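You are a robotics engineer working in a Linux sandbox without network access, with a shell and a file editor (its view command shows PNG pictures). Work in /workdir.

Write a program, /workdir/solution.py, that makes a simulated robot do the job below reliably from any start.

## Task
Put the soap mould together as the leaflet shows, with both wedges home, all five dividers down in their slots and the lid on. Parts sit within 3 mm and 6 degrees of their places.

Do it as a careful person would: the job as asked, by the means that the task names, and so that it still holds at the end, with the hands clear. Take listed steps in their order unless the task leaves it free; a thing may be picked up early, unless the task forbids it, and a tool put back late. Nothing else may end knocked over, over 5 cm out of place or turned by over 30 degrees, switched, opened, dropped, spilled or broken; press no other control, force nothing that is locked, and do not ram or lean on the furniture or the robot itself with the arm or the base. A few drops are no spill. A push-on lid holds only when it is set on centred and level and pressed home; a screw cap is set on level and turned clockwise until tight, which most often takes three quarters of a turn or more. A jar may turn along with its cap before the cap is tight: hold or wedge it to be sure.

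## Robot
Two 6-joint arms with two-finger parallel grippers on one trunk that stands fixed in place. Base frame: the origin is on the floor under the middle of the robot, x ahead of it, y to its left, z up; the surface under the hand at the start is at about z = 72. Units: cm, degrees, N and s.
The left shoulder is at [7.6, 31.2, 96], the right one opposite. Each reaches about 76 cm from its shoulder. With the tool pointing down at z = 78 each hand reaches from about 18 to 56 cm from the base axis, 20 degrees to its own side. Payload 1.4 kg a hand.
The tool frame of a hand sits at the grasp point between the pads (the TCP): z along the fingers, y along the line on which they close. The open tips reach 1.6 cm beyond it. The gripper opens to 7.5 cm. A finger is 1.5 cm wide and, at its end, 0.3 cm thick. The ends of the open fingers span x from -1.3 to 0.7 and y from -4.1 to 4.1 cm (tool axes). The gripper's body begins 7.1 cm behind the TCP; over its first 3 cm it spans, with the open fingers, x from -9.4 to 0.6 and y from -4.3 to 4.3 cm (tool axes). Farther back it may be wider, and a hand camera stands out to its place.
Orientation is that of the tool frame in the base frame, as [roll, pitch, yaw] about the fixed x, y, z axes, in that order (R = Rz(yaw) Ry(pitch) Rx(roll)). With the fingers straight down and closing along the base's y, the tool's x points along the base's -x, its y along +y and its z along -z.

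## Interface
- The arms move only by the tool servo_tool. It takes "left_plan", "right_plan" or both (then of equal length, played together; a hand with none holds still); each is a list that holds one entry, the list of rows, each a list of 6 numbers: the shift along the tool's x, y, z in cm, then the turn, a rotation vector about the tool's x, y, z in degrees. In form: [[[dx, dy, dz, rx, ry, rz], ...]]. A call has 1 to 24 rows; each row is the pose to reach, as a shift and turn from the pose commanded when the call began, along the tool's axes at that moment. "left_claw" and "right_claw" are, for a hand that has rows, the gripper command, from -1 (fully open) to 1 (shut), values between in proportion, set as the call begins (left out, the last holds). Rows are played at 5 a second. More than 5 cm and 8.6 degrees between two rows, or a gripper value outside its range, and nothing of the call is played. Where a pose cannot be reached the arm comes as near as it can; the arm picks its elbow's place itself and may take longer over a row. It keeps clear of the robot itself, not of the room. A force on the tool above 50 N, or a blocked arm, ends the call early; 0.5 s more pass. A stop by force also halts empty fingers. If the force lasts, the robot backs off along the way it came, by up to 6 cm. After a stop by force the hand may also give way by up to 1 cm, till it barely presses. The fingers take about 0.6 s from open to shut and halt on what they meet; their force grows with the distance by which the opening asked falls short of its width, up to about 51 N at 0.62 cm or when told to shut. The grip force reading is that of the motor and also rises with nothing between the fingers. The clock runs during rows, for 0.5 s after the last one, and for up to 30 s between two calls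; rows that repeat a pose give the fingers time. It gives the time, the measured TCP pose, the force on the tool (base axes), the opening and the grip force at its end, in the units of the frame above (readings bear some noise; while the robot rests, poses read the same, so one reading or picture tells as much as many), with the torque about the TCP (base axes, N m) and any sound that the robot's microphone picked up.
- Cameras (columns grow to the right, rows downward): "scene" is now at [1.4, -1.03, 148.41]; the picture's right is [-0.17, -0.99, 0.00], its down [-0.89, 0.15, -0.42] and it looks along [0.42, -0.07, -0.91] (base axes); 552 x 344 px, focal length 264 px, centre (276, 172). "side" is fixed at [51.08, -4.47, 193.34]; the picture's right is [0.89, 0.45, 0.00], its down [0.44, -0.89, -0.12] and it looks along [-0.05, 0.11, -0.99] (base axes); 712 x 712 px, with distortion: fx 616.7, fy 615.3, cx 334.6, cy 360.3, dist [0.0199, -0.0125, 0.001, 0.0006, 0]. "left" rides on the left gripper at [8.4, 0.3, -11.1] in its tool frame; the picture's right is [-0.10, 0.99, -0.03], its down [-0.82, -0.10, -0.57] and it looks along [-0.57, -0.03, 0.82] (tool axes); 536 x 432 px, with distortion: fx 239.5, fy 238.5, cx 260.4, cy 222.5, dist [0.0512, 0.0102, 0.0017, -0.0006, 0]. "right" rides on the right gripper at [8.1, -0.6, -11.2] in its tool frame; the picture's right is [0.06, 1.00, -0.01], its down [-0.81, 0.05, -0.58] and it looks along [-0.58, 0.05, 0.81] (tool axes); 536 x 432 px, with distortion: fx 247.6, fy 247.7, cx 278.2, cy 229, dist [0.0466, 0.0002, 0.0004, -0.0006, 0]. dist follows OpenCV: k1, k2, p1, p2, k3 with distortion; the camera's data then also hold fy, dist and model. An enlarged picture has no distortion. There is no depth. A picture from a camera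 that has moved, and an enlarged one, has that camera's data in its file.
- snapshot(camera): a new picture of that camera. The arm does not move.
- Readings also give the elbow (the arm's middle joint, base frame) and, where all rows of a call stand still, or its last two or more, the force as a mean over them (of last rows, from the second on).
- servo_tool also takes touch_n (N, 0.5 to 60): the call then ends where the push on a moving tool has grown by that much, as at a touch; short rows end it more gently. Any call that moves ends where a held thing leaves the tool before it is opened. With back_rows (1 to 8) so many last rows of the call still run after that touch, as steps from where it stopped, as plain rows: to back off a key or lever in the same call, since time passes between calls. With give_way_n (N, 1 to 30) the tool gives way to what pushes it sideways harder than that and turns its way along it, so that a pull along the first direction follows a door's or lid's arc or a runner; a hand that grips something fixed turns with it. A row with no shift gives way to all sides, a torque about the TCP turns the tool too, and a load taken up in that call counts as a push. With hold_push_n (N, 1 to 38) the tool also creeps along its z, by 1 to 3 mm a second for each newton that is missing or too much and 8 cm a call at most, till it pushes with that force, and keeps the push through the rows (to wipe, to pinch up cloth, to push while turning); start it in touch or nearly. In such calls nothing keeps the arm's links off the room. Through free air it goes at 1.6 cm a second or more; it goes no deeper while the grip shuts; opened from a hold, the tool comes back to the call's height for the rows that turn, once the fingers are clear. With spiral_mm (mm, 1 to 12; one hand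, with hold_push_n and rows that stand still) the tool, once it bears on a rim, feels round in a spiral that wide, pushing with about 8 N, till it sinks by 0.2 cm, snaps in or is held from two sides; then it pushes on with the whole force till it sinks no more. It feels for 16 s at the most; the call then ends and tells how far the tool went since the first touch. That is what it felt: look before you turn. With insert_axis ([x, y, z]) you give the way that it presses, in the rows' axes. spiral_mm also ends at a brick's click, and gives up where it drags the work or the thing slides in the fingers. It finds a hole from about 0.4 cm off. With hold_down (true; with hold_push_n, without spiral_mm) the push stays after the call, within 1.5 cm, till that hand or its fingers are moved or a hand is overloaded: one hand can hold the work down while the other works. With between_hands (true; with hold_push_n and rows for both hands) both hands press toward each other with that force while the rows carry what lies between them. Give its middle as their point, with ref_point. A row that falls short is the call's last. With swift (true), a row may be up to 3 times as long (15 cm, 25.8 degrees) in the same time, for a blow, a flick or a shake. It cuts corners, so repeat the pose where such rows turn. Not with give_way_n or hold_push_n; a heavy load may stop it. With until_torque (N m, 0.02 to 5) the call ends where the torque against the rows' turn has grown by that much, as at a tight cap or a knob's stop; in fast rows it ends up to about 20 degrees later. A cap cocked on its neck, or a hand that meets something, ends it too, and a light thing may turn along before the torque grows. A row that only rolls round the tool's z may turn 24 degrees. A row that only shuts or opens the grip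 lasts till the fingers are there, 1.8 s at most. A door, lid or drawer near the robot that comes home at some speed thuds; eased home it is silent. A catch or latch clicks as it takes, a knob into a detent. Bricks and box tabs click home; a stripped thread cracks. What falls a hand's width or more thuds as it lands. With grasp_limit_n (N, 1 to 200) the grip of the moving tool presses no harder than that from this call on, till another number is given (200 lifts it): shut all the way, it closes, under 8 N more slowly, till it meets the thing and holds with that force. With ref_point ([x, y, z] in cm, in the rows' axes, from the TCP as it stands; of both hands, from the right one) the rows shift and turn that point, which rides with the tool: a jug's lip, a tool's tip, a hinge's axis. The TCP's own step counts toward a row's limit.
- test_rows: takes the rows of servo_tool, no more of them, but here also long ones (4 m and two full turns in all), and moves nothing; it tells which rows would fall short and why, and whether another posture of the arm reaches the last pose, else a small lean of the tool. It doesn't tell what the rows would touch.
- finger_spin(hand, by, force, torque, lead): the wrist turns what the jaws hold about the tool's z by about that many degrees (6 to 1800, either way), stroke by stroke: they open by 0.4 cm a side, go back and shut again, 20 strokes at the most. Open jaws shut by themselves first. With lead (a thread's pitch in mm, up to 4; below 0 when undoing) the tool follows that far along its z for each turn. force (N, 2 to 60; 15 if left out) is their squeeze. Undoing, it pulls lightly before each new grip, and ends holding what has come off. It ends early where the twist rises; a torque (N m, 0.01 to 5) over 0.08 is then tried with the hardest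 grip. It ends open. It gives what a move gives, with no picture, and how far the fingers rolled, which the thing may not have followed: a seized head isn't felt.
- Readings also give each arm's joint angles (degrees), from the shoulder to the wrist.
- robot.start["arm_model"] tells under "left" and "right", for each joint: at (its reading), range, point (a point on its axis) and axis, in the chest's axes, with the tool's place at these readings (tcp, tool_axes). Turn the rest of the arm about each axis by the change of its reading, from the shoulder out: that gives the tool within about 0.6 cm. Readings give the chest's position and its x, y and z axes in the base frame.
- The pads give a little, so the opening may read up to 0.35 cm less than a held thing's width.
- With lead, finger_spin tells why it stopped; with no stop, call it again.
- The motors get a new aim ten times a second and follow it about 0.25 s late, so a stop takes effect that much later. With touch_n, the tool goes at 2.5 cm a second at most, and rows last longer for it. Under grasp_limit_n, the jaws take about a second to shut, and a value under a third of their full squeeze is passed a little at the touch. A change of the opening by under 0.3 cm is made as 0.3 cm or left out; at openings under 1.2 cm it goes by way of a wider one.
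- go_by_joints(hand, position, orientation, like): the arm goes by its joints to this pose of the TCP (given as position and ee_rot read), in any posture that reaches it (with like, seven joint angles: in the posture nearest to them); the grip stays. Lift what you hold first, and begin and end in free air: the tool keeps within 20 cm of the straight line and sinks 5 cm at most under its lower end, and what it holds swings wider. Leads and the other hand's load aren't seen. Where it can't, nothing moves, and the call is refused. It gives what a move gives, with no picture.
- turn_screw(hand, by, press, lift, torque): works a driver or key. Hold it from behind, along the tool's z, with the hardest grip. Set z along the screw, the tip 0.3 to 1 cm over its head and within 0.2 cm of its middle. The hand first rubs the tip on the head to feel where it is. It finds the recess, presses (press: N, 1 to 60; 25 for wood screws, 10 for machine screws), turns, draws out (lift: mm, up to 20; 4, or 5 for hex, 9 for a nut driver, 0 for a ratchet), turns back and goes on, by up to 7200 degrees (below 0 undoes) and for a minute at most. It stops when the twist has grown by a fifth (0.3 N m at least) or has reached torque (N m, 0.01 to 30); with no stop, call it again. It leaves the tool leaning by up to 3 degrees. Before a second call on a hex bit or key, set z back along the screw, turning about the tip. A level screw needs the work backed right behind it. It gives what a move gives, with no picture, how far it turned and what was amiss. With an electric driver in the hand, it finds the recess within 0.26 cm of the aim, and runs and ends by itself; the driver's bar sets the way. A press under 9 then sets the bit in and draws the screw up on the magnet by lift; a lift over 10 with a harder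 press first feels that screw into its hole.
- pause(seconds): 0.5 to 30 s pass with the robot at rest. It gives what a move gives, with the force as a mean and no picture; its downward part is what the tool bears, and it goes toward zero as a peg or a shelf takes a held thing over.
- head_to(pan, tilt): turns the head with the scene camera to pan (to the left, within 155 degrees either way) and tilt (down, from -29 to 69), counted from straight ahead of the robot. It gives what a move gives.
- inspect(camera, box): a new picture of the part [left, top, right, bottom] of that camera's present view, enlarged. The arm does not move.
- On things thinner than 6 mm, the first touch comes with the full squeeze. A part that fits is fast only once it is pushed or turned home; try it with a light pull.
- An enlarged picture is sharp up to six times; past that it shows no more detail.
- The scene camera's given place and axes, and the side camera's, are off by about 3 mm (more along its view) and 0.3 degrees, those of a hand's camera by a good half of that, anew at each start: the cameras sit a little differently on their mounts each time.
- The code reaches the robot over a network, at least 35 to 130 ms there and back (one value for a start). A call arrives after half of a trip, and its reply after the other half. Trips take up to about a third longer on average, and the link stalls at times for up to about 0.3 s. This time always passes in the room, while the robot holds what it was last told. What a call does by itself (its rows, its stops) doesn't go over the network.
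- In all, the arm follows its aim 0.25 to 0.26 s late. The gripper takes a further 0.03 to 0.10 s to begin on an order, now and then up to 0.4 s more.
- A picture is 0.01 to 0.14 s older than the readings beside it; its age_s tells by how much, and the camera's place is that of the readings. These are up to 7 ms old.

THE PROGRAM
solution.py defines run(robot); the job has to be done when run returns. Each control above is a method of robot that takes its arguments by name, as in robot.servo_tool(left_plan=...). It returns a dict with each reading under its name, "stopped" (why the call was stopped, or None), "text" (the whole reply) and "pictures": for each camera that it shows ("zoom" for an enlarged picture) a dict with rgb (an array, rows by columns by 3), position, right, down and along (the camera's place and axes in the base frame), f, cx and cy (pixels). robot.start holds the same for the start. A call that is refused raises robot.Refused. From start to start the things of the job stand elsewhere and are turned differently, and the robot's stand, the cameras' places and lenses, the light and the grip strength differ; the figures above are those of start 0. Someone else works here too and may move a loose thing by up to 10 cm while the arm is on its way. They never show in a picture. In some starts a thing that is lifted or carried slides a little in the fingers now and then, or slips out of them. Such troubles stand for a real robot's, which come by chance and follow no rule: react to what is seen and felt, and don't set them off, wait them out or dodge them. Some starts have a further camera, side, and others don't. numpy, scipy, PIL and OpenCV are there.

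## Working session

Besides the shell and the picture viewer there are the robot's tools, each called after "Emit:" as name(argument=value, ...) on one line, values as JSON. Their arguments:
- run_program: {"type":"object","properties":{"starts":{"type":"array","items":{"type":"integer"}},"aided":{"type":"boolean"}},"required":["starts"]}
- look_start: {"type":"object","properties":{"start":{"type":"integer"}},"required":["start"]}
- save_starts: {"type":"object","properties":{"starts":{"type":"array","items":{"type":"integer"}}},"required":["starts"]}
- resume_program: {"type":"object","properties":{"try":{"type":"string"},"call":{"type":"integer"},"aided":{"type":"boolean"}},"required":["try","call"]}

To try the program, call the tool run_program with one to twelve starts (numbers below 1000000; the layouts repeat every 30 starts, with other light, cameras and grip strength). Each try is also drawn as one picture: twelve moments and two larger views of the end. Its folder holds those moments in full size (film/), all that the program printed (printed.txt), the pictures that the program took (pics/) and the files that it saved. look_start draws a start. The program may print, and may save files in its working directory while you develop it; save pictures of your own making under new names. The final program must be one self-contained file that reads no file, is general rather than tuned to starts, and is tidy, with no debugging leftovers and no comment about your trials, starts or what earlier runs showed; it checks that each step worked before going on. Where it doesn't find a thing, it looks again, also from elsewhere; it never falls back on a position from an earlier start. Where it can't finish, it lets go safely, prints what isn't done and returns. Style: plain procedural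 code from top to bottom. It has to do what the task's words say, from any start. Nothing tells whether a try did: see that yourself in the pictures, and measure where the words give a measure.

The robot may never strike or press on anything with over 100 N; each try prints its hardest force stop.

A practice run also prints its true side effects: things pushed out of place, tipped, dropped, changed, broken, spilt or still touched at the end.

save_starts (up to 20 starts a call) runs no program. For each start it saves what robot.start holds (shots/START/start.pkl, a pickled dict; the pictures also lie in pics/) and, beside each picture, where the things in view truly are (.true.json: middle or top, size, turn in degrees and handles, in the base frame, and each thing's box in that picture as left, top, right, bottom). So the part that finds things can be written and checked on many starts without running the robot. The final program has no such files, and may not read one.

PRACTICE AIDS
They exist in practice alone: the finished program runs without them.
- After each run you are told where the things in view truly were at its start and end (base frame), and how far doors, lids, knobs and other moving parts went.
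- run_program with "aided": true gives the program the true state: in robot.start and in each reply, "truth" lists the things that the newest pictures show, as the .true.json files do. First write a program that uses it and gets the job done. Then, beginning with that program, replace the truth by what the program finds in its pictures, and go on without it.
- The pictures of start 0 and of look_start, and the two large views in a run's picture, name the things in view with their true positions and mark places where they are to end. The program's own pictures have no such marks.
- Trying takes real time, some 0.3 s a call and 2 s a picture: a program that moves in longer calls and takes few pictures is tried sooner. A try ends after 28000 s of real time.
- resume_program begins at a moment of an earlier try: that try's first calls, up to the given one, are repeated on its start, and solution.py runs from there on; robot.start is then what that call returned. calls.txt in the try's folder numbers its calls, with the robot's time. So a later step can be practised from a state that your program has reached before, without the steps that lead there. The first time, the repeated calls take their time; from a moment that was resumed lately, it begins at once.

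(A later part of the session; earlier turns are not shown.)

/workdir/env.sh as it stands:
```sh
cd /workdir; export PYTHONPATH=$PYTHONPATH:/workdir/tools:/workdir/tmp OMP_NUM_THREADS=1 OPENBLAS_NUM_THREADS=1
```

```bash
. /workdir/env.sh; cd /workdir; cat src/p9a_planning.py src/p7_motion.py
```

```text
# ---------------------------------------------------------------- places and grasps

PLATES = "end board", "divider"
SYMMETRIES = {"side": [0 * X, Y], "end board": [0 * X, X, Y, Z], "divider": [0 * X, X, Y, Z], "wedge": [0 * X], "lid": [0 * X, Z]}
# Little more than the top edge of a plate shows, but a plate that is down between the sides can only be in its slots.
MISFIT_LIMITS = {"side": (0.33, 0.24, 4), "end board": (0.55, 0.24, 15), "divider": (0.55, 0.24, 15), "wedge": (0.33, 0.22, 5.5),
                 "lid": (0.24, 0.24, 3)}
# The leeway for a part that only needs a push from above.
STARTED = 0.2, 1.6, 2


def station(kind, frame, way, in_mould=False):
    """Somewhere to put a part. way lists its shifts along its own y and upward: high above, at the rim, and further in."""
    return Record(kind=kind, pose=frame, way=np.array(way) * job.scale[1:], in_mould=in_mould, next_grasp=None, tries=0, presses=0, part=None)


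def make_places():
    """The places in the mould, in the leaflet's order."""
    into_groove = [(0.6, 4.1), (0, 1.55), (-0.08, 0)]
    into_slots = [(0, 6.2), (0, 5.4), (0, 4.1), (0, 2.1), (0, 0)]
    into_pocket = [(-0.7, 7.2), (-0.2, 3.5), (-0.2, 2.1), (0, 0)]
    rows = [("side", (0, y, 4.6), yaw, into_groove) for y, yaw in ((4.56, 180), (-4.535, 0))]
    rows += [("end board", (x, 0.012, 5.19), 90, into_slots) for x in span(8.847)]
    rows += [("wedge", (x, -6.52, 3.71), 0, into_pocket) for x in span(6.288)]
    rows += [("divider", (2.794 * i, 0.012, 5.24), 90, into_slots) for i in range(-2, 3)]
    rows += [("lid", (0, 0.012, 6.97), 0, [(0, 2.3), (0, 1.2), (0, 0)])]
    return [station(kind, pose(job.scale * centre, yaw * Z), way, True) for kind, centre, yaw, way in rows]


def seats(place):
    """The poses that fill a place; those of a plate follow the slots of the two sides as they have come to lie."""
    frame = place.pose
    sides = sorted((part.pose[:2, 3] for part in job.parts if part.kind == "side" and part.place), key=lambda middle: middle[1])
    if place.kind in PLATES and len(sides) == 2:
        near, far = np.clip(np.array(sides)[:, 0], -0.1, 0.1)
        frame = twist([(near + far) / 2, 0, 0, 0, 0, np.degrees((near - far) / 8.3)], frame[:3, 3]) @ frame
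    return frame @ pose(turn=180 * np.array(SYMMETRIES[place.kind]))


def nearest_seat(part, place):
    return min(seats(place), key=lambda frame: displacement(part.kind, part.pose, frame))


def misfit(part, place):
    """How far the part's top is beside its seat, how far the part stands proud of it, and by how much it is turned."""
    rim, frame = job.shapes[part.kind].rim, nearest_seat(part, place)
    there = moved(frame, rim)
    off = moved(part.pose, rim) - there
    top = there[:, 2] > there[:, 2].max() - 0.5
    return norm(off[top, :2].mean(0)), max(abs(off[:, 2].mean()), off[:, 2].max() - 0.15), norm(difference(part.pose, frame)[3:])


def is_seated(part, place, leeway=0):
    return part.kind == place.kind and np.less(misfit(part, place), np.add(MISFIT_LIMITS[part.kind], leeway)).all()


def pinches(kind):
    """Where a part can be pinched: point, closing axis, width, cost, and the rough way of the fingers, if it matters."""
    if kind == "lid":
        return ([((0, 0, z), turned(Z, yaw)[:3, 0], 2.7, 3 * (z - 2.3), -Z) for yaw in range(0, 180, 15) for z in (2.3, 2.8, 3.3)]
                + [((x, 4.2 * s, 0.68), Z, 1.365, 4, -s * Y) for x in (-4, 0, 4) for s in (-1, 1)])
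    if kind == "wedge":
        rows = ([((0, y, z), X, 2.28, 3 * (z - 1.55)) for y in (-0.5, 0, 0.5) for z in (1.55, 1.75, 1.95)]
                + [((x, 0, z), Y, 2.56, 3 * (z - 1.55) + abs(x)) for x in (-0.5, 0, 0.5) for z in (1.55, 1.75, 1.95)]
                + [((x, 0.9, 0), Z, 4.52, 3) for x in span(0.4)] + [((x, -0.9, 1.55), Z, 1.43, 5) for x in span(0.4)]
                + [((x, 0.81, -0.1), Y, 0.94, 3) for x in span(0.4)] + [((0, 0.8, z), X, 2.28, 1) for z in (-1, 0.3)])
        return [(*row, 0 * Z) for row in rows]
    length, width, half, spots = {"side": (10.63, 1.344, 3.083, (-7, -4.2, -1.4, 1.4, 4.2, 7)),
                                  "end board": (4.29, 1.152, 2.52, (-1.5, 0, 1.5)), "divider": (4.3, 0.28, 2.52, (-1.5, 0, 1.5))}[kind]
    rows = []
    for s in (-1, 1):
        rows.append(((s * (length - 2), 0, 0), Y, width, length / 2, -s * X))
        for x in spots:
            cost = 1.2 * abs(x) / max(spots)
            rows += [((x, 0, s * (half - depth)), Y, width, cost + 3 * (2.5 - depth), -s * Z) for depth in (2.5, 1.9, 1.3)]
            rows += [((x + np.sign(x), s * (0.6 - width / 2 + short), 0), Z, 2 * half, cost + 3 + 3 * short, -s * Y)
                     for short in (-1, 0.15, 0.45)]
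    return rows


def grasp_set(kind):
    """Tool poses in the part's frame, with their widths and costs."""
    tools, widths, costs = [], [], []
    shape = job.shapes[kind]
    low, high = shape.rim.min(0) - 0.1, shape.rim.max(0) + 0.1
    for point, axis, width, cost, inward in pinches(kind):
        width *= norm(axis * job.scale)
        onto_axis = turned(unit(np.cross(Y, axis)), np.degrees(np.arccos(np.clip(axis[1], -1, 1))))
        around = pose(job.scale * point) @ onto_axis @ turned(Y, np.arange(0, 360, 7.5))
        around = np.concatenate([around, around @ turned(Z, 180)]) @ pose(-Z)
        around = around[around[:, :3, 2] @ inward >= 0.3 * norm(inward)]
        points = moved(around, hand_points(width + 0.6)[::2])
        hits = ((points > low) & (points < high)).all(-1)
        hits[hits] = inside(shape.planes, points[hits], 0.1)
        around = around[~hits.any(1)]
        tools.extend(around)
        widths += [width] * len(around)
        costs += [cost] * len(around)
    return Record(kind=kind, tools=np.array(tools), widths=np.array(widths), costs=np.array(costs))


def straddle(tools, widths, angle):
    """Grasps of a side with the hand leaning across it by this angle, and the openings that this takes."""
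    half, level = 3.083 * job.scale[2], tools[..., 2, 3] + tools[..., 2, 2]
    bite = half + 0.6 - np.abs(level)
    pivots = np.multiply.outer(np.sign(level) * (half - bite / 2), Z)
    lean = np.radians(abs(angle))
    return pose(pivots, angle * X) @ pose(-pivots) @ tools, (widths + bite * np.sin(lean)) / np.cos(lean)


def tipped(frame, angle):
    """An upright side, tipped about its foot."""
    return twist([0, 0, 0, *frame[:3, 0] * angle], frame[:3, 3] - 3.083 * job.scale[2] * Z) @ frame


# ---------------------------------------------------------------- planning

REGRASP_COST, HANDOVER_COST = 12, 30


def room_around(part):
    """The heights of all but this part, and the squared distance to it in cells from the points of a grid."""
    heights = height_map(scenery(part))
    layers = (cv2.distanceTransform(np.uint8(heights < z), cv2.DIST_L2, 3) for z in np.arange(-1.25, 12, CELL))
    level = np.array([np.uint8(np.minimum(layer, 9) ** 2 + 0.5) for layer in layers])
    squares = level.copy()
    for k in range(1, 9):
        np.minimum(squares[k:], level[:-k] + k * k, out=squares[k:])
    nearby = ndimage.maximum_filter(np.where(heights < TALL_THINGS, heights, 0), 23)
    return Record(heights=heights, squares=squares, nearby=nearby)


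def clearance(room, points):
    level = np.clip((points[..., 2] + 1.3) / CELL, 0, len(room.squares) - 1).astype(int)
    return CELL * np.sqrt(room.squares[(level, *cells(points))], dtype=float)


def lift_out(kind, frames, room):
    """How far a part has to rise from these poses to be above what stands near."""
    return np.maximum(1.2 - headroom(room.nearby, moved(frames, job.shapes[kind].rim[:120])), 4)


def thinned(points, spacing):
    """Indices of points that cover all of them within their spacing; the last ones come first."""
    kept, free = [], np.ones(len(points), bool)
    while free.any():
        kept.append(np.flatnonzero(free)[-1])
        free &= norm(points - points[kept[-1]], axis=1) > spacing
    return kept


def grasp_costs(grasps, frames, room):
    """For each pose, hand and grasp: the cost, and the room beside the fingers."""
    upward = np.einsum("pi,gij->pgj", frames[:, 2, :3], grasps.tools[:, :3, :3])
    at, by = np.nonzero((upward[..., 2] < -0.25) & (np.abs(upward[..., 1]) < 0.93) & (grasps.widths < OPEN - 0.5))
    tools = frames[at] @ grasps.tools[by]
    shut, apart = hand_points(0), hand_points(1) - hand_points(0)
    from_tip = norm(shut - 1.6 * Z, axis=1)
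    chosen = thinned(shut + apart, 0.45 + 0.13 * from_tip)
    gap = np.full(len(tools), 9.0)
    for point, spread, distance in zip(shut[chosen], apart[chosen], from_tip[chosen]):
        local = point + spread * (grasps.widths[by, None] + 0.5)
        gap = np.minimum(gap, clearance(room, np.einsum("nij,nj->ni", tools[:, :3, :3], local) + tools[:, :3, 3]) - 0.04 * distance)
    at, by, tools, gap = (values[gap > 0.05] for values in (at, by, tools, gap))
    cost = grasps.costs[by] + 5 * np.exp(-gap / 0.25) + 2 * (1 + tools[:, 2, 2])
    camera_height = tools[:, 2, :3] @ (8.4, 0, -11.1)
    cost += np.maximum(4.5 - camera_height, 0) * (1.2 if grasps.kind == "lid" else 0.5)
    above = raised(tools, lift_out(grasps.kind, frames, room)[at, None] + 0.5)
    costs, gaps = np.full((2, len(frames), 2, len(grasps.tools)), np.inf)
    for hand, arm in enumerate(job.arms.values()):
        setbacks = sum(4 * (np.abs(tools - tool) < (0.2, 0.2, 0.2, 1.5)).all((1, 2)) for tool in arm.setbacks)
        costs[at, hand, by] = cost + setbacks + np.maximum(effort(arm, tools), effort(arm, above))
        gaps[at, hand, by] = gap
    return costs, gaps


def leaning_costs(grasps, frames, room, angles, free):
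    """Like grasp_costs, but the hand may lean across a side that it can't reach otherwise; also gives that lean.

    Up to the free angle the side can tip along with the hand.
    """
    options = []
    for angle in angles if grasps.kind == "side" else [0]:
        tools, widths = straddle(grasps.tools, grasps.widths, angle)
        widths[(grasps.widths > 2) & (angle != 0)] = OPEN
        costs, gaps = grasp_costs(Record(kind=grasps.kind, tools=tools, widths=widths, costs=grasps.costs), frames, room)
        options.append([costs + (angle != 0) + abs(angle) / 5 + 0.8 * max(abs(angle) - free, 0), gaps, np.full(gaps.shape, angle)])
    options = np.array(options)
    return np.take_along_axis(options, options[:, :1].argmin(0)[None], 0)[0]


def rest_stations(kind, room, steady=True):
    """Where a part can be put down to be taken anew. A wedge that stands on its tongue isn't steady."""
    area = ((21, 24, 27, 30), (-1, 1.5, 4)) if kind == "lid" else ((-9, -3, 3, 9), (-13, -17))
    spots = grid(*area, [0], np.arange(0, 360, 20))
    lying = rests(kind)[int(kind == "divider" or (kind == "wedge" and steady)):]
    frames = (pose(spots[:, :3], spots[:, 3:] * Z)[:, None] @ lying).reshape(-1, 4, 4)
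    frames = job.rng.permutation(frames[room.nearby[cells(moved(frames, job.shapes[kind].rim[:120]))].max(1) < 0.2])
    stations = [station(kind, frame, [(0, 1.8), (0, 0.6), (0, 0.15)]) for frame in frames[:250 if kind == "wedge" else 100]]
    if kind == "wedge":
        holders = job.scale * np.add(WEDGE_HOLDERS, (0, -0.81, 2.26))
        stations += [station(kind, pose(middle), [(-0.1, 4.3), (-0.1, 3.4), (-0.1, 2.1), (0, 0.2)])
                     for middle in holders if clearance(room, middle + 1.8 * Z) > 0.5]
    if kind == "divider":
        racks = job.scale * np.add(DIVIDER_RACKS, 2.6 * Z)
        stations += [station(kind, pose(middle, 90 * Z) @ pose(turn=180 * axis), [(0, 3.3), (0, 2.45), (0, 1.2), (0, 0.2)])
                     for middle in racks if clearance(room, middle + grid([0], range(-4, 5), [0.5])).min() > 0.5
                     for axis in SYMMETRIES[kind]]
    return stations


def handover(grasps, picking, onward, room):
    """The best station in the air for passing the part to the other hand, and its cost for each hand and grasp.

    picking and onward are, for each hand and grasp, the costs of getting there and of going on from there.
    """
    rng, count = job.rng, 1500
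    middles = moved(inv(mould_frame(job.model)), rng.uniform((32, -14, 0), (52, 14, 0), (count, 3)))
    middles[:, 2] = rng.uniform(11, 22, count)
    frames = pose(middles, Rotation.random(count, rng).as_rotvec(degrees=True))
    heights = ndimage.maximum_filter(room.heights, 31)
    frames = frames[headroom(heights, moved(frames, job.shapes[grasps.kind].rim[:60])) > 3]
    chosen, holding, hands = [], [], []
    for hand, arm in enumerate(job.arms.values()):
        by = np.concatenate([np.argsort(cost + rng.uniform(0, 12, len(cost)))[:24] for cost in (picking[hand], onward[hand], grasps.costs)])
        tools = frames[:, None] @ grasps.tools[by]
        outward = arm.side * (mould_frame(job.model) @ tools)[..., 1, 2]
        cost = np.maximum(effort(arm, tools), effort(arm, tools @ pose(-7 * Z))) + 8 * np.maximum(outward + 0.4, 0) + tools[..., 2, 3] / 8
        reached = cost < np.inf
        reached[reached] = headroom(heights, moved(tools[reached], hand_points(OPEN)[::25])) > 3
        holding.append(np.where(reached, cost + grasps.costs[by], np.inf))
        hands.append(np.array([moved(grasps.tools[i], hand_points(grasps.widths[i] + 1.5)) for i in by]))
        chosen.append(by)
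    gap = np.array([KDTree(points).query(hands[1][:, ::4], distance_upper_bound=6)[0].min(1) for points in hands[0]])
    both = np.array([(cost[:, None] + holding[1]).min(0, initial=np.inf) for cost in holding[0].T])
    pair = HANDOVER_COST + both + np.where(gap > 1, 12 * np.exp(-gap / 1.2), np.inf)
    pairs, chosen = np.array([pair, pair.T]), np.array(chosen)
    to_go = np.take_along_axis(onward, chosen, 1)
    for _ in range(2):
        passing = pairs + to_go[::-1, None]
        to_go = np.minimum(to_go, passing.min(2))
    total = passing + np.take_along_axis(picking, chosen, 1)[..., None]
    hand, give, take = np.unravel_index(total.argmin(), total.shape)
    costs = np.full(picking.shape, np.inf)
    costs[hand, chosen[hand, give]] = passing[hand, give, take]
    meeting = station(grasps.kind, frames[np.argmin(holding[hand][:, give] + holding[1 - hand][:, take])], [(0, 0)])
    meeting.next_grasp, meeting.next_width = (values[chosen[1 - hand, take]] for values in (grasps.tools, grasps.widths))
    return meeting, costs


def plan(part, place):
    """The next move on the part's cheapest way to a place or, with no place, down onto the board; None if there is no way.

    A part that is held keeps its grasp for that move.
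    """
    kind, room, grasps, arms = part.kind, room_around(part), job.grasps[part.kind], list(job.arms.values())
    holds = [arm.held is part for arm in arms]
    for arm in itertools.compress(arms, holds):
        grasps = Record(kind=kind, tools=np.array([*grasps.tools, inv(arm.hold)]),
                        widths=np.append(grasps.widths, arm.opening), costs=np.append(grasps.costs, 0))
    picking, gaps, pick_leans = leaning_costs(grasps, part.pose[None], room, range(-42, 43, 6), 14)[:, 0]
    if any(holds):
        picking[:] = np.inf
        picking[holds, -1] = 0
    stations, (costs, _, leans) = [], np.zeros((3, 0) + picking.shape)
    if place:
        stations = [station(kind, frame, place.way / job.scale[1:], True) for frame in seats(place)]
        costs, _, leans = leaning_costs(grasps, seats(place), room, range(-42, 43, 6) if place is job.places[0] else [0], 42)
    onward = costs.min(0, initial=np.inf)
    if (picking + onward).min() > REGRASP_COST + 6:
        spare = rest_stations(kind, room, place is not None)
        via = resting = grasp_costs(grasps, np.array([s.pose for s in spare]).reshape(-1, 4, 4), room)[0]
        for _ in range(2 if place else 0):
            via = resting + REGRASP_COST + (resting + onward).min((1, 2), keepdims=True)
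            onward = np.minimum(onward, via.min(0, initial=np.inf))
        stations, costs = stations + spare, np.concatenate([costs, via])
    if place and kind != "wedge" and picking.min() < np.inf and (picking + onward).min() > HANDOVER_COST + 20:
        meeting, passing = handover(grasps, picking, onward, room)
        stations, costs = stations + [meeting], np.concatenate([costs, [passing]])
    total = picking + costs
    if total.min(initial=np.inf) == np.inf:
        return None
    to, hand, by = np.unravel_index(total.argmin(), total.shape)
    return Record(part=part, arm=arms[hand], grasp=grasps.tools[by], width=grasps.widths[by], slack=0.5 + min(gaps[hand, by] * 1.2, 0.9),
                  lift=lift_out(kind, part.pose, room), pick_lean=pick_leans[hand, by], put_lean=leans[to, hand, by] if to < len(leans) else 0,
                  station=stations[to], cost=total.min() + 5 * part.misses)


# ---------------------------------------------------------------- room to move in

CELL = 0.2
MAP_CORNER, MAP_SIZE = np.array([-52.0, -34.0]), np.array([520, 300])
TALL_THINGS = 30


def cells(points):
    index = np.clip(((points[..., :2] - MAP_CORNER) / CELL + 0.5).astype(int), 0, MAP_SIZE - 1)
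    return index[..., 0], index[..., 1]


def height_map(bodies):
    """Top heights over the table. The leaflet and other tall things stand beside and behind the board."""
    x, y = MAP_CORNER[:, None, None] + CELL * np.indices(MAP_SIZE)
    beyond = ((np.abs(x) > 45 * job.scale[0]) & (y > -32)) | (y > 22) | ((y > 13) & (x < -15))
    heights = np.where(beyond, TALL_THINGS, -1.1)
    for shape, frame in bodies:
        for corners, planes in zip(shape.pieces, shape.planes @ inv(frame)):
            i, j = cells(moved(frame, corners))
            window = np.s_[i.min():i.max() + 1, j.min():j.max() + 1]
            rise = np.where(np.abs(planes[:, 2]) < 1e-4, 1e-4, planes[:, 2])
            slack = CELL / 2 * norm(planes[:, :2], axis=1) - planes[:, 3]
            z = (slack - x[window][..., None] * planes[:, 0] - y[window][..., None] * planes[:, 1]) / rise
            top, bottom = z[..., rise > 0].min(-1), z[..., rise < 0].max(-1)
            heights[window] = np.maximum(heights[window], np.where(top >= bottom, top, -9))
    return heights


def headroom(heights, points):
    return (points[..., 2] - heights[cells(points)]).min(-1)


def hand_points(opening):
    return np.vstack([moved(frame, np.vstack([shape.rim, shape.skin, *shape.pieces]))
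                      for shape, frame in hand_bodies(np.eye(4), opening)])


def strain(joints):
    """A cost that grows toward the joints' limits and is endless at them."""
    margin = np.minimum(joints - JOINT_LOW, JOINT_HIGH - joints)
    return np.where(margin.min(-1) > 3, 4 * np.exp(-np.abs(margin) / [4, 4, 6, 4, 8, 4]).sum(-1), np.inf)


def near_body(arm, tools):
    """How far the hand stays from the robot's own deck and shoulder."""
    centres = np.array([(8.4, 0, -11.5), (-5, 4, -7.5), (-5, -4, -7.5), (-4.4, 0, -16.6), (0, 0, -2)])
    x, y, z = np.moveaxis(moved(mould_frame(job.model) @ tools, centres), -1, 0)
    deck = np.hypot(np.maximum(x - 13, 0), np.maximum(z - 83.5, 0))
    shoulder = norm([x - arm.shoulder[0], y - arm.shoulder[1], np.maximum(z - 99.5, 0)], axis=0) - 1.6
    return (np.minimum(deck, shoulder) - [6.8, 10.5, 10.5, 9.8, 5.5]).min(-1)


def effort(arm, tools):
    """The strain, and costs for coming near the robot's body or where the other hand waits."""
    x, y, _ = np.moveaxis((mould_frame(job.model) @ tools)[..., :3, 3], -1, 0)
    across, gap = -arm.side * y, near_body(arm, tools)
    crowding = np.maximum(across, 0) / 4 + np.maximum(3 - gap, 0)
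    return strain(joints_for(arm, tools)) + np.where((across < np.maximum(15, x - 30)) & (gap > 0), crowding, np.inf)


# ---------------------------------------------------------------- moving

OPEN = 7.5


def read_pose(reply, name):
    turn = Rotation.from_euler("xyz", reply[name + "_ee_rot"], degrees=True).as_rotvec(degrees=True)
    return pose(reply[name + "_position"], turn)


def take_readings(reply):
    """Tells whether the hands still have what they held."""
    kept = True
    for arm in job.arms.values():
        arm.joints = inverse(arm, read_pose(reply, arm.name))
        arm.opening = reply[arm.name + "_opening"]
        arm.force = reply[arm.name + "_wrist_force"] @ mould_frame(job.model)[:3, :3]
        if arm.held:
            arm.held.pose = tool_now(arm) @ arm.hold
            if arm.opening < 0.1:
                arm.held, kept = None, False
    return kept


def other_arm(arm):
    return job.arms["left" if arm.name == "right" else "right"]


def play(arm, path, opening=None, **options):
    """Send the arm through a path of joint readings; tells whether it ran to the end.

    arm.sag is how far the command has to lead the readings.
    """
    path = np.vstack([arm.command, np.clip(np.array(path) + arm.sag, JOINT_LOW - 4 * np.eye(6)[2], JOINT_HIGH)])
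    tools = forward(arm, path)
    steps = difference(tools[1:], tools[:-1])
    lengths = norm(steps[:, :3], axis=1) / 4.2, norm(steps[:, 3:], axis=1) / 7.8, np.abs(np.diff(path, axis=0)).max(1) / 12
    splits = 1 + np.max(lengths, 0).astype(int)
    path = np.vstack([np.linspace(a, b, n + 1)[1:] for a, b, n in zip(path, path[1:], splits)])
    if opening is not None:
        options[arm.name + "_claw"] = float(np.clip(1 - 2 * opening / OPEN, -1, 1))
    for chunk in np.array_split(path, 1 + (len(path) - 1) // 22):
        rows = difference(inv(forward(arm, arm.command)) @ forward(arm, chunk), np.eye(4))
        reply = job.robot.servo_tool(**{arm.name + "_plan": [rows.tolist()]}, **options)
        kept, arm.command = take_readings(reply), chunk[-1]
        if reply["stopped"] or "out of reach" in reply["text"]:
            arm.command, arm.in_step, kept = arm.joints + (0 if reply["stopped"] else arm.sag), False, False
        if not kept:
            arm.aim = tool_now(arm)
            return False
    return True


def get_in_step(arm):
    """After a stop the commanded pose is known only roughly; in free air it can be set anew."""
    tool = forward(arm, arm.command)
    angles = Rotation.from_matrix(tool[:3, :3]).as_euler("xyz", degrees=True)
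    try:
        take_readings(job.robot.go_by_joints(hand=arm.name, position=tool[:3, 3].tolist(), orientation=angles.tolist()))
    except job.robot.Refused:
        return
    arm.in_step = True


def paced(arm, corners, speed):
    """Rows along a polyline of joint readings, easing in and out; speed is in cm a row."""
    fine = np.vstack([np.linspace(a, b, 20) for a, b in zip(corners, corners[1:])])
    tools = forward(arm, fine)
    steps = difference(tools[1:], tools[:-1])
    rows = np.cumsum([0, *np.maximum(norm(steps[:, :3], axis=1) / speed, norm(steps[:, 3:], axis=1) / 7.5)])
    count = int(rows[-1]) + 3
    pace = np.minimum(np.minimum(np.arange(1, count + 1), np.arange(count, 0, -1)), 3)
    marks = np.append(np.cumsum(pace) / pace.sum(), 1) * rows[-1]
    return np.column_stack([np.interp(marks, rows, joint) for joint in fine.T])


def load_points(arm, opening):
    """Points on the hand and on what it holds, in the tool frame."""
    load = [moved(arm.hold, job.shapes[arm.held.kind].rim[:150])] if arm.held else []
    return np.vstack([hand_points(opening)[::4]] + load)


def travel(arm, goal, opening=None):
    """Bring the tool to goal through the air, on a short path that stays above everything."""
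    if not arm.in_step:
        get_in_step(arm)
    ends = np.array([arm.command - arm.sag, joints_for(arm, goal)])
    points = np.vstack([load_points(arm, arm.opening), hand_points(opening or arm.opening)[1::4]])
    other = other_arm(arm)
    heights = ndimage.maximum_filter(height_map(scenery(arm.held, other.held)), 17)
    other_hand = KDTree(moved(tool_now(other), load_points(other, other.opening)))
    mean = np.array([[0.8, 0.2], [0.2, 0.8]]) @ ends
    scatter = np.tile(np.abs(ends[1] - ends[0]) * 0.15 + [3, 8, 8, 5, 3, 0], (2, 1))
    share = np.linspace(0, 1, 8, endpoint=False)[:, None]
    for _ in range(4):
        vias = mean + scatter * job.rng.normal(size=(70, 2, 6))
        vias[0] = mean
        corners = np.concatenate([np.tile(ends[0], (70, 1, 1)), np.clip(vias, JOINT_LOW + 4, JOINT_HIGH - 4),
                                  np.tile(ends[1], (70, 1, 1))], 1)
        paths = (corners[:, :-1, None] * (1 - share) + corners[:, 1:, None] * share).reshape(70, -1, 6)
        tools = tool_at(arm, np.concatenate([paths, corners[:, -1:]], 1))
        swept = moved(tools, points)
        apart = other_hand.query(swept[:, :, ::9], distance_upper_bound=9)[0].min(-1)
        gap = np.min([headroom(heights, swept), 2 + near_body(arm, tools), apart - 6], 0)
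        steps = norm(np.diff(swept[:, :, ::20], axis=1), axis=-1).max(-1)
        close = np.maximum(3.0 - np.minimum(gap[:, 1:], gap[:, :-1]), 0)
        order = np.argsort((steps * (1 + 2 * close ** 2)).sum(1))
        mean, scatter = vias[order[0]], 0.6 * scatter
    arm.trim, arm.aim = np.eye(4), goal
    return play(arm, paced(arm, corners[order[0]], 4 if arm.held is None else 3), opening)


def line(start, end, speed):
    """Tool poses along a straight line, without the first."""
    step = difference(end, start)
    count = 1 + int(max(norm(step[:3]) / speed, norm(step[3:]) / (4 * speed)))
    return twist(np.arange(1, count + 1)[:, None] / count * step, start[:3, 3]) @ start


def glide(arm, *goals, speed=1.0, opening=None, **options):
    """Move the tool along straight lines through the goals, as far as they are in reach; tells whether it got there."""
    tools = np.concatenate([line(a, b, speed) for a, b in zip((arm.aim, *goals), (*goals, goals[-1]))])
    path = joints_for(arm, inv(arm.trim) @ tools)
    reach = np.cumprod(((path > JOINT_LOW - 3) & (path < JOINT_HIGH + 3)).all(1)).sum()
    if reach == 0:
        return False
    arm.aim = tools[reach - 1]
    return play(arm, path[:reach], opening, **options) and reach == len(path)


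def raised(frame, height):
    return pose(height * Z) @ frame
```

```bash
. /workdir/env.sh; cd /workdir; cat src/p1_geometry.py src/p2_shapes.py src/p8_survey.py src/dev.py
```

```text
"""Put the soap mould together: sides, end boards, wedges, dividers, lid.

Lengths are in cm, angles in degrees, poses are 4 x 4 matrices. Unless said otherwise they
are in the mould frame: its origin is on the work board under the middle of the mould's
base, x runs along the mould to the robot's right, y away from the robot and z up.

The arms are soft and their readings are off, so every picture is first located on the
edges of the work board. That calibrates the arms, and it lets each part be measured
against its place before it is lowered and checked after it is let go.
"""
import itertools
from types import SimpleNamespace as Record

import cv2
import numpy as np
from numpy.linalg import inv, norm
from scipy import ndimage
from scipy.spatial import ConvexHull, KDTree
from scipy.spatial.transform import Rotation

X, Y, Z = np.eye(3)
job = Record()


# ---------------------------------------------------------------- poses

def pose(shift=(0, 0, 0), turn=(0, 0, 0)):
    """A pose, or a stack of poses, from shifts and rotation vectors."""
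    shift, turn = np.array(np.broadcast_arrays(shift, turn), float)
    result = np.zeros(shift.shape[:-1] + (4, 4))
    axes = Rotation.from_rotvec(turn.reshape(-1, 3), degrees=True).as_matrix()
    result[..., :3, :3] = axes.reshape(shift.shape + (3,))
    result[..., :3, 3] = shift
    result[..., 3, 3] = 1
    return result


def turned(axis, angle):
    return pose(turn=np.multiply.outer(angle, axis))


def twist(step, centre):
    """The motion that turns by step[3:6] about centre and shifts by step[:3]."""
    step = np.asarray(step, float)
    return pose(centre + step[..., :3], step[..., 3:6]) @ pose(-np.asarray(centre))


def difference(a, b):
    """The shift and the turn that lead from pose b to pose a."""
    axes = a[..., :3, :3] @ np.swapaxes(b[..., :3, :3], -1, -2)
    turn = Rotation.from_matrix(axes.reshape(-1, 3, 3)).as_rotvec(degrees=True)
    return np.concatenate([a[..., :3, 3] - b[..., :3, 3], turn.reshape(axes.shape[:-1])], -1)


def moved(frame, points):
    return points @ np.swapaxes(frame[..., :3, :3], -1, -2) + frame[..., None, :3, 3]


def unit(vectors):
    return vectors / np.maximum(norm(vectors, axis=-1, keepdims=True), 1e-9)


def grid(*ranges):
    return np.array(list(itertools.product(*ranges)), float)


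# ---------------------------------------------------------------- shapes, as unions of convex pieces

def span(half, middle=0.0):
    return middle - half, middle + half


def loft(*sections):
    """A convex piece through level rectangles, each given as (x range, y range, z)."""
    return np.vstack([grid(x, y, [z]) for x, y, z in sections])


def mirrored(pieces, axis):
    return pieces + [piece * (1 - 2 * axis) for piece in pieces]


def plate(x, y, half_height, x_tip, y_tip, chamfer):
    return loft((x_tip, y_tip, -half_height), (x, y, chamfer - half_height),
                (x, y, half_height - chamfer), (x_tip, y_tip, half_height))


SLAB_TOP, FLOOR_TOP, POST_TOP, SKIRT = 1.44, 2.586, 4.46, 0.55
END_RACKS = [(-32.88, -11.6, 0), (-27.55, -11.6, 0)]
DIVIDER_RACKS = [(17.386 + 4.063 * i, -13.05, 0) for i in range(5)]
WEDGE_HOLDERS = [(-20.79, -11.125, 0), (-15.48, -11.125, 0)]


def board_pieces():
    """The work board with the mould's base, the racks and the label."""
    low, high = (SLAB_TOP, FLOOR_TOP), (SLAB_TOP, POST_TOP)
    pieces = [grid(span(39.55), (-21.2, 9.605), (-1.15, 0)), grid(span(7.27), (-20.45, -18.28), (-0.2, 0.03)),
              grid(span(11.6), span(8.19), (0, SLAB_TOP)), grid(span(10.72), (-3.814, 3.842), low),
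              grid(span(10.72), (5.276, 7.527), low), grid(span(4.374), (-6.358, -5.255), low)]
    pieces += mirrored([grid((10.72, 11.6), (-6.358, 6.372), low), grid((8.208, 10.72), (-6.358, -5.255), low),
                        grid((4.575, 8.012), (5.276, 7.527), (FLOOR_TOP, POST_TOP)),
                        grid((4.374, 8.208), (-8.0, -6.253), high), grid((4.374, 5.05), (-6.253, -5.255), high),
                        grid((7.526, 8.208), (-6.253, -5.255), high)], X)
    pieces += mirrored(mirrored([grid((11.75, 12.46), (6.6, 9.074), (0, 0.616)),
                                 grid((10.0, 11.75), (8.35, 9.074), (0, 0.616))], X), Y)
    side_rack = mirrored([grid(span(1.143), (0.846, 1.589), (0, 1.455))], Y)
    end_rack = mirrored([grid((0.629, 1.249), span(2.88), (0, 2.0))], X)
    divider_rack = mirrored([grid((0.183, 0.804), span(2.874), (0, 2.066))], X)
    holder = mirrored([grid((1.263, 1.823), span(0.583), (0, 2.97))], X) + [
        grid(span(1.823), (-2.305, -0.583), (0, 2.97)), grid(span(1.823), (0.583, 1.154), (0, 2.97))]
    for rack, places in ((side_rack, grid(span(7.249, -26.595), (4.349, -1.452), [0])), (end_rack, END_RACKS),
                         (divider_rack, DIVIDER_RACKS), (holder, WEDGE_HOLDERS)):
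        pieces += [piece + place for place in places for piece in rack]
    return pieces


def side_pieces():
    """The slots face +y."""
    lands = [plate(x, (0.204, 0.672), 3.083, (x[0], min(x[1], 10.55)), (0.204, 0.57), 0.7)
             for x in ((0.207, 2.587), (3.0, 5.381), (5.795, 8.221), (9.473, 10.63))]
    return [plate(span(10.63), (-0.672, 0.204), 3.083, span(10.55), (-0.59, 0.204), 0.7)] + mirrored(lands, X)


def wedge_pieces():
    """The tongue points down and the head overhangs toward -y."""
    x, tongue = span(1.14), (0.344, 1.28)
    return [grid(x, span(1.28), (0.833, 2.26)),
            loft((x, tongue, 0.833), (x, tongue, -0.17), (span(1.02), (0.7, 1.156), -2.26))]


def lid_pieces():
    """A plate with a skirt that goes round the walls, and a knob."""
    angles = np.arange(16) * np.pi / 8
    knob = [np.array([(radius * np.cos(a), radius * np.sin(a), z) for a in angles for radius, z in rings])
            for rings in (((1.15, 1.365), (1.15, 3.15)), ((1.38, 3.15), (1.3, 3.9)))]
    skirt = mirrored([grid((10.85, 11.315), span(5.865), (0, SKIRT))], X) + mirrored([grid(span(10.85), (5.42, 5.865), (0, SKIRT))], Y)
    return [grid(span(11.315), span(5.865), (SKIRT, 1.365))] + skirt + knob


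def finger_pieces():
    """In the tool frame, with the pad at y = 0."""
    sections = [((-0.6, 0.6), (0, 0.3), 1.6), ((-2.9, 0.6), (0, 0.85), -0.9), ((-5.2, 0.6), (0, 1.9), -3.3),
                ((-9.4, 0.6), (0, 2.5), -5.0), ((-9.4, 0.6), (0, 2.5), -6.8)]
    return [loft(a, b) for a, b in zip(sections, sections[1:])]


def palm_pieces():
    """Slides, motor, camera bracket and camera, in the tool frame."""
    return [grid((-9.4, 0.7), span(4.7), (-8.5, -6)), grid((-8.5, -1.3), span(3.2), (-20, -8.5)),
            grid((-1.3, 7), span(1.5), (-13, -11.6)), grid((7, 10.4), span(2.2), (-13.6, -10.2))]


def inside(planes, points, margin=0.0):
    depth = np.tensordot(points, planes[..., :3], (-1, -1)) + planes[..., 3]
    return (depth.max(-1) < margin).any(-1)


def solid(pieces, step):
    """Bounding planes, points on the edges (rim) and points on the faces (skin) of a union."""
    rng = np.random.default_rng(0)
    planes, rim, skin = [], [], []
    for corners in pieces:
        hull = ConvexHull(corners)
        faces = np.unique(hull.equations.round(6) + 0.0, axis=0)
        planes.append(faces)
        on_face = np.abs(corners @ faces[:, :3].T + faces[:, 3]) < 1e-3
        for a, b in itertools.combinations(range(len(faces)), 2):
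            ends = corners[on_face[:, a] & on_face[:, b]]
            if len(ends) == 2:
                run = ends[1] - ends[0]
                count = max(1, round(norm(run) / step))
                rim += [(ends[0] + run * (i + 0.5) / count, run, faces[a, :3], faces[b, :3]) for i in range(count)]
        for triangle, face in zip(corners[hull.simplices], hull.equations):
            area = norm(np.cross(*(triangle[1:] - triangle[0]))) / 2
            count = int(area / (2 * step) ** 2 + rng.random())
            skin += [(point, face[:3]) for point in rng.dirichlet([1, 1, 1], count) @ triangle]
    planes = np.array([np.resize(faces, (max(map(len, planes)), 4)) for faces in planes])
    rim, skin = np.array(rim), np.array(skin)
    # An edge of a piece is an edge of the union if none or two of the three sectors beside it are filled.
    points, _, a, b = rim.transpose(1, 0, 2)
    cosine = (a * b).sum(1, keepdims=True)
    sectors = (a - unit(b - cosine * a), b - unit(a - cosine * b), a + b)
    rim = rng.permutation(rim[sum(inside(planes, points + 0.01 * s) for s in sectors) % 2 == 0])
    skin = rng.permutation(skin[~inside(planes, skin[:, 0] + 0.01 * skin[:, 1])])
    return Record(pieces=pieces, planes=planes, rim=rim[:, 0], runs=rim[:, 1], flanks=rim[:, 2:],
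                  skin=skin[:, 0], facing=skin[:, 1])


def stretch(shape, scale):
    shape.pieces = [piece * scale for piece in shape.pieces]
    shape.planes = shape.planes / np.append(scale, 1)
    shape.rim, shape.skin = shape.rim * scale, shape.skin * scale


def make_shapes():
    job.shapes = {
        "board": solid(board_pieces(), 0.5),
        "side": solid(side_pieces(), 0.35),
        "end board": solid([plate(span(4.29), span(0.576), 2.52, span(4.1), span(0.49), 0.33)], 0.3),
        "divider": solid([plate(span(4.3), span(0.14), 2.52, span(4.13), span(0.09), 0.4)], 0.3),
        "wedge": solid(wedge_pieces(), 0.2),
        "lid": solid(lid_pieces(), 0.6),
    }
    job.scale = np.ones(3)
    job.fingers = [solid([piece * [1, side, 1] for piece in finger_pieces()], 0.5) for side in (-1, 1)]
    job.palm = solid(palm_pieces(), 1.5)
    job.links = [solid([grid(span(4), span(4), (-3, length + 3))], 4) for length in (UPPER_ARM, FOREARM, WRIST)]


def hand_bodies(tool, opening):
    """A body is a shape with its pose."""
    fingers = [(shape, tool @ pose(side * opening / 2 * Y)) for shape, side in zip(job.fingers, (-1, 1))]
    return fingers + [(job.palm, tool)]


def body(part):
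    return job.shapes[part.kind], part.pose


def scenery(*left_out):
    """The board and all known parts but the given ones."""
    parts = [part for part in job.parts if not any(part is other for other in left_out)]
    return [(job.shapes["board"], np.eye(4))] + [body(part) for part in parts]


# ---------------------------------------------------------------- getting to know the workplace

def start_job(robot):
    job.robot, job.rng = robot, np.random.default_rng(0)
    job.model, job.fixes, job.parts, job.arms, job.colours = np.zeros(len(MODEL_SPREAD)), [], [], {}, {}
    job.head, job.head_trim = given_pose(robot.start["pictures"]["scene"]), np.eye(4)
    make_shapes()
    for name, side, first in (("left", 1, 11), ("right", -1, 29)):
        mount = inv(read_pose(robot.start, name)) @ given_pose(robot.start["pictures"][name])
        job.arms[name] = Record(name=name, side=side, shoulder=np.array([6.0, 30 * side, 96]), terms=slice(first, first + 18),
                                given_mount=mount, mount=mount, trim=np.eye(4), sag=np.zeros(6), held=None, in_step=True, setbacks=[])
    take_readings(robot.start)
    height = 11 + min(robot.start[name + "_position"][2] for name in job.arms)
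    for arm in job.arms.values():
        arm.command = arm.joints
        above = forward(arm, arm.joints) @ turned(Y, -20)
        above[2, 3] = height
        aside = pose((28, 50 * arm.side, height)) @ turned(Z, 42 * arm.side) @ turned(Y, 150)
        play(arm, paced(arm, [arm.joints, inverse(arm, above), inverse(arm, aside)], 4), OPEN)


def aimed_tools(arm, eyes, target, pitch, roll):
    """Tool poses with the camera at the eyes and the target pitch degrees above the picture's middle."""
    along = unit(target - eyes)
    axis = np.cross(Z, along)
    cameras = pose(eyes, unit(axis) * np.degrees(np.arccos(along[..., 2:]))) @ turned(Z, roll) @ turned(X, -pitch)
    return cameras @ inv(arm.mount)


def park_joints(arm):
    """High up at the robot's side, where the hand doesn't hide the board and its camera sees the mould."""
    eyes = moved(inv(mould_frame(job.model)), job.rng.uniform((12, 34, 0), (40, 62, 0), (6000, 3)) * [1, arm.side, 1])
    eyes[:, 2] = job.rng.uniform(34, 48, len(eyes))
    tools = aimed_tools(arm, eyes, 3 * Z, 24, job.rng.uniform(0, 360, len(eyes)))
    joints = joints_for(arm, tools)
    points = moved(tools, hand_points(OPEN)[::12])
    head = camera_now("scene")[:3, 3]
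    shadow = head + (points - head) * head[2] / (head[2] - points[..., 2:])
    hides = np.minimum(42 - np.abs(shadow[..., 0]), shadow[..., 1] + 22).max(1)
    low = TALL_THINGS + 2 - points[..., 2].min(1)
    inward = 30 - (arm.side * moved(mould_frame(job.model), points)[..., 1]).min(1)
    cost = effort(arm, tools) + np.abs(joints[:, 5]) / 100 + norm(eyes, axis=1) / 20 + np.maximum([hides / 3, 2 * low, inward], 0).sum(0)
    return joints[np.argmin(cost)]


def park(arm):
    if np.abs(arm.park - arm.joints).max() > 6:
        travel(arm, tool_at(arm, arm.park))


def park_both():
    for arm in job.arms.values():
        park(arm)


def viewpoint(arm, target, direction, distance, clearance):
    """A tool pose that shows target from about that direction."""
    count = 3000
    directions = unit(unit(np.array(direction, float)) + 0.3 * job.rng.normal(size=(count, 3)))
    eyes = target + directions * distance * job.rng.uniform(1, 1.25, (count, 1))
    tools = aimed_tools(arm, eyes, target, 21, job.rng.uniform(0, 360, count))
    joints = joints_for(arm, tools)
    points = moved(tools, hand_points(OPEN)[::5])
    gap = headroom(ndimage.maximum_filter(height_map(scenery()), 31), points)
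    gap = np.minimum(gap - 3, points[..., 2].min(1) - clearance)
    cost = effort(arm, tools) + 5 * norm(directions - unit(np.array(direction, float)), axis=1) + 3 * np.maximum(-gap, 0)
    return tools[np.argmin(cost + np.abs(joints - arm.joints).max(1) / 100)]


def find_board():
    """Look for the dark base on the pale board with the head's camera."""
    base = grid(np.linspace(-10, 10, 7), np.linspace(-6.5, 6.5, 5), [2.5])
    pale = np.vstack([grid(np.linspace(-12, 12, 7), (-11, -15, -19), [0]), grid((-14, 14.5), np.linspace(-8, 8, 5), [0]),
                      grid(np.linspace(-10, 10, 5), [12], [0])])
    pattern = np.append(-np.ones(len(base)), np.ones(len(pale)))
    trials = grid(np.arange(30, 80, 1.5), np.arange(-42, 42, 1.5), np.arange(62, 88, 6), np.arange(-130, -49, 5))
    for pan, tilt in ((0, 58), (25, 58), (-25, 58), (0, 45)):
        take_readings(job.robot.head_to(pan=pan, tilt=tilt))
        job.model[:4] = 0
        view = photograph("scene")
        light = cv2.GaussianBlur(view.image[..., 1], (0, 0), 1.2)
        match = []
        for chunk in np.array_split(trials, 30):
            values = lookup(light, project(view, moved(mould_frame(chunk), np.vstack([base, pale]))))
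            match.extend(values @ (pattern - pattern.mean()) / (values.std(1) + 0.15))
        match = np.array(match)
        for _ in range(3):
            job.model[:4] = best = trials[match.argmax()]
            match[norm(trials[:, :2] - best[:2], axis=1) < 8] = -np.inf
            close = photograph("scene", -5 * Y, 26)
            if close is None:
                continue
            for _ in range(3):
                close.pose = camera_now("scene")
                fit = align([close], scenery(), [], 0 * Z, np.array([1.2, 2, 3]), np.array([0.3, 0.3, 2.5]), 0.03)
                found = mould_frame(job.model) @ fit.motion
                job.model[:4] = *found[:3, 3], np.degrees(np.arctan2(found[1, 0], found[0, 0]))
            close.pose = camera_now("scene")
            if locate(close, 0 * Z, 0.4, 0.3):
                learn_from(close, 0 * Z)
                return True
    return False


def survey():
    """Calibrate both arms and the shapes' scale on views from several sides; gives those views."""
    views = []
    for arm in job.arms.values():
        s = -arm.side
        wishes = (((0, -2, 2), (0.3 * s, -0.6, 1)), ((0, -2, 2), (0.8 * s, -0.3, 1)), ((4 * s, -9, 1), (-0.4 * s, -0.5, 1)),
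                  ((21 * s, -9, 2), (-0.5 * s, -0.2, 1)), ((23 * s, 0, 2), (0, -0.5, 1)), ((23 * s, -10, 2), (0.25 * s, -0.3, 1)))
        error = 3.0
        for target, direction in np.array(wishes, float):
            travel(arm, viewpoint(arm, target, direction, 28, 13))
            view = photograph(arm.name, target, 17)
            if view is None:
                continue
            views.append(view)
            if locate(view, target, 0.7 * error, error) and view.share > 0.52:
                learn_from(view, target)
                error = 1.0
                fit = align([view], scenery(), [], target, 0.5, 0.5, 0.04 if abs(target[0]) < 10 and len(views) < 3 else 1e-6)
                rescale(views, fit.taller)
        arm.park = park_joints(arm)
        park(arm)
    of_mould = [view for view in views if abs(view.target[0]) < 10 and view.share > 0.52]
    rescale(views, np.median([0] + [align([v], scenery(), [], v.target, 0.5, 0.5, 0.02).taller for v in of_mould]))
    views += [photograph("scene", np.array([x, -4.0, 2]), 16) for x in (0, -24, 24)]
    views += [photograph(name, -4 * Y, 20) for name in job.arms]
    return [view for view in views if view is not None]


def forget(part):
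    job.parts = [other for other in job.parts if other is not part]


def missing(kind):
    return COUNTS[kind] - sum(part.kind == kind for part in job.parts)


def find_parts(views):
    """Parts that are found help to locate the views, and better views to find the parts."""
    for _ in range(2):
        for view in views:
            view.pose = camera_at(view.camera, view.reading, job.model)
        located = [view for view in views if locate(view, view.target, 0.7, 0.7) and view.share > 0.5]
        job.fixes = []
        for view in located:
            learn_from(view, view.target)
        rescale(views, 0)
        job.head_trim = np.eye(4)
        for part in job.parts:
            fit = refit(part, located, 0.15, 1.5)
            part.pose, part.quality = fit.pose, fit.quality
            if fit.quality < 0.65:
                forget(part)
        for kind, (x, y, radius) in STORES.items():
            for _ in range(missing(kind)):
                hunt(kind, located, job.scale * (x, y, 2), radius)



# ---- development harness
import pickle as _pk, time as _tm, copy as _cp, traceback as _tb, os as _os, sys as _sys, resource as _rs
np.set_printoptions(precision=2,suppress=True,linewidth=200)
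_D=Record(w=_tm.time(),log=[],n=0,truth=None,t=0,npic=0,out=None,views=[])
def dbg(*a):
    if _D.out is None: _D.out=open('dbg.txt','w')
    print('[%d p%d t%.0f c%.0f w%.0f]'%(_D.n,_D.npic,_D.t,_tm.process_time(),_tm.time()-_D.w),*[round(float(x),2) if isinstance(x,(float,np.floating)) else x for x in a],file=_D.out,flush=True)
class _Proxy:
    def __init__(s,r):
        s._r=r;s.start=r.start;s.Refused=r.Refused;s._keep('start',{},r.start)
    def _keep(s,name,kw,r):
        if r.get('truth'): _D.truth=r['truth']
        _D.t=r.get('t',_D.t)
        _D.log.append((name,kw,{k:(v if k!='pictures' else {c:{a:(b if a!='rgb' else b.shape) for a,b in p.items()} for c,p in v.items()}) for k,v in r.items()}))
        if r.get('stopped'): dbg('STOPPED',name,r['stopped'])
        for w in('thud','click','crack','short'):
            if w in r.get('text',''): i=r['text'].index(w);dbg('TEXT',r['text'][max(0,i-80):i+120].replace('\n',' '))
    def __getattr__(s,name):
        def f(**kw):
            r=getattr(s._r,name)(**kw);_D.n+=1;_D.npic+=name=='inspect';s._keep(name,kw,r);return r
        return f
_photograph=photograph
def photograph(*a,**k):
    v=_photograph(*a,**k)
    if v is not None: v.npic=_D.npic;v.truth=_D.truth;_D.views.append(v)
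    for o in _D.views[:-1]:
        if _sys.getrefcount(o)<=4: o.image=None;o.tints={}
    return v
_locate=locate
def locate(view,target,*a):
    p=view.pose;ok=_locate(view,target,*a);t=pose(target)
    dbg('  locate',view.camera,view.npic,ok,view.share,view.count,difference(view.pose@inv(p)@t,t));view.parts=[(q.kind,q.pose) for q in job.parts];return ok
def _save():
    vs=[Record(**{k:x for k,x in vars(v).items() if k not in('image','tints')}) for v in _D.views]
    _pk.dump(Record(log=_D.log,views=vs,job=Record(**{k:v for k,v in vars(job).items() if k!='robot'})),open('log.pkl','wb'))
_run=run
def run(robot):
    try: _run(_Proxy(robot))
    except Exception: dbg(_tb.format_exc());print(_tb.format_exc()[-600:])
    finally: dbg('end',_rs.getrusage(0).ru_maxrss//1000,'MB');_save()
def _wrap(name,before=None,after=None):
    f=globals()[name]
    def g(*a,**k):
        s=before(*a,**k) if before else None
        r=f(*a,**k)
        if after: after(r,s,*a,**k)
        return r
    globals()[name]=g
_rel=lambda a,b:difference(inv(b)@a,np.eye(4))
def _snap(views):
    for v in views: v.parts=[(q.kind,q.pose) for q in job.parts]
_wrap('track',lambda p,v,*a:p.pose,lambda r,s,p,v,*a:(dbg(' track',p.kind,r,p.quality,_rel(p.pose,s),[x.npic for x in v if x]),_snap([x for x in v if x])))
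_wrap('pick',lambda m:dbg('PICK',m.part.kind,m.arm.name,m.part.pose[:3,3],'w',m.width,'slack',m.slack,'cost',m.cost,'lean',m.pick_lean,m.put_lean,'to',m.station.pose[:3,3]),lambda r,s,m:dbg(' picked',r,m.arm.opening))
_wrap('insert',lambda m:dbg(' INSERT',m.arm.name,m.put_lean,m.station.pose[:3,3]),lambda r,s,m:dbg(' insert',r,m.arm.opening,'hold',_rel(m.arm.hold@m.grasp,np.eye(4))))
_wrap('line_up',lambda *a:_D.npic,lambda r,s,a,p,g,*t:dbg(' line_up',r,_D.npic-s,_rel(p.pose,g) if a.held else _rel(tool_now(a),p.pose@g)))
_wrap('sink',lambda *a:_D.n,lambda r,s,a,*x:dbg(' sink',r,_D.n-s,lag(a)[2],_D.log[-1][2][a.name+'_wrist_force']))
_wrap('search',lambda c,k:dbg('SEARCH',k,c),lambda r,s,c,k:dbg(' missing',[k for k in COUNTS if missing(k)]))
_wrap('hunt',None,lambda r,s,k,v,*a:(dbg(' hunt',k,*([r.quality,r.pose[:3,3],r.pose[2,:3]] if r else []),[x.npic for x in v]),_snap(v)) if hasattr(job,'places') else 0)
_wrap('forget',lambda p:dbg(' forget',p.kind,p.pose[:3,3]))
_wrap('hand_over',lambda m:dbg('HANDOVER',m.arm.name,m.station.pose[:3,3],m.station.next_width),lambda r,s,m:dbg(' handed',[(a.name,a.held is not None,a.opening) for a in job.arms.values()]))
_wrap('poke',lambda p,*s:dbg('PUSH',p[0],s[-1]))
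def _assigned(r,s):
    for p in job.parts:
        b=[q for o,q,_ in s if o is p][0];m=[q for o,_,q in s if o is p][0]
        if p.place is not b: dbg('FILLED' if p.place else 'UNSEATED',p.kind,m)
        elif not p.place and m[0]<1.2: dbg(' misfit',p.kind,m)
    dbg(' state',*['%s%.0f/%.0f'%(p.kind[0],100*m[0],100*m[1]) for p,_,m in s if p.place])
_wrap('assign_places',lambda:[(p,p.place,min((np.array(misfit(p,q)) for q in job.places if q.kind==p.kind),key=lambda m:m[0])) for p in job.parts],_assigned)
_wrap('put_down',lambda a:dbg('ASIDE',a.name))
def _work(place,f=work_on):
    try: f(place)
    except Exception: dbg(_tb.format_exc());raise
work_on=_work
```

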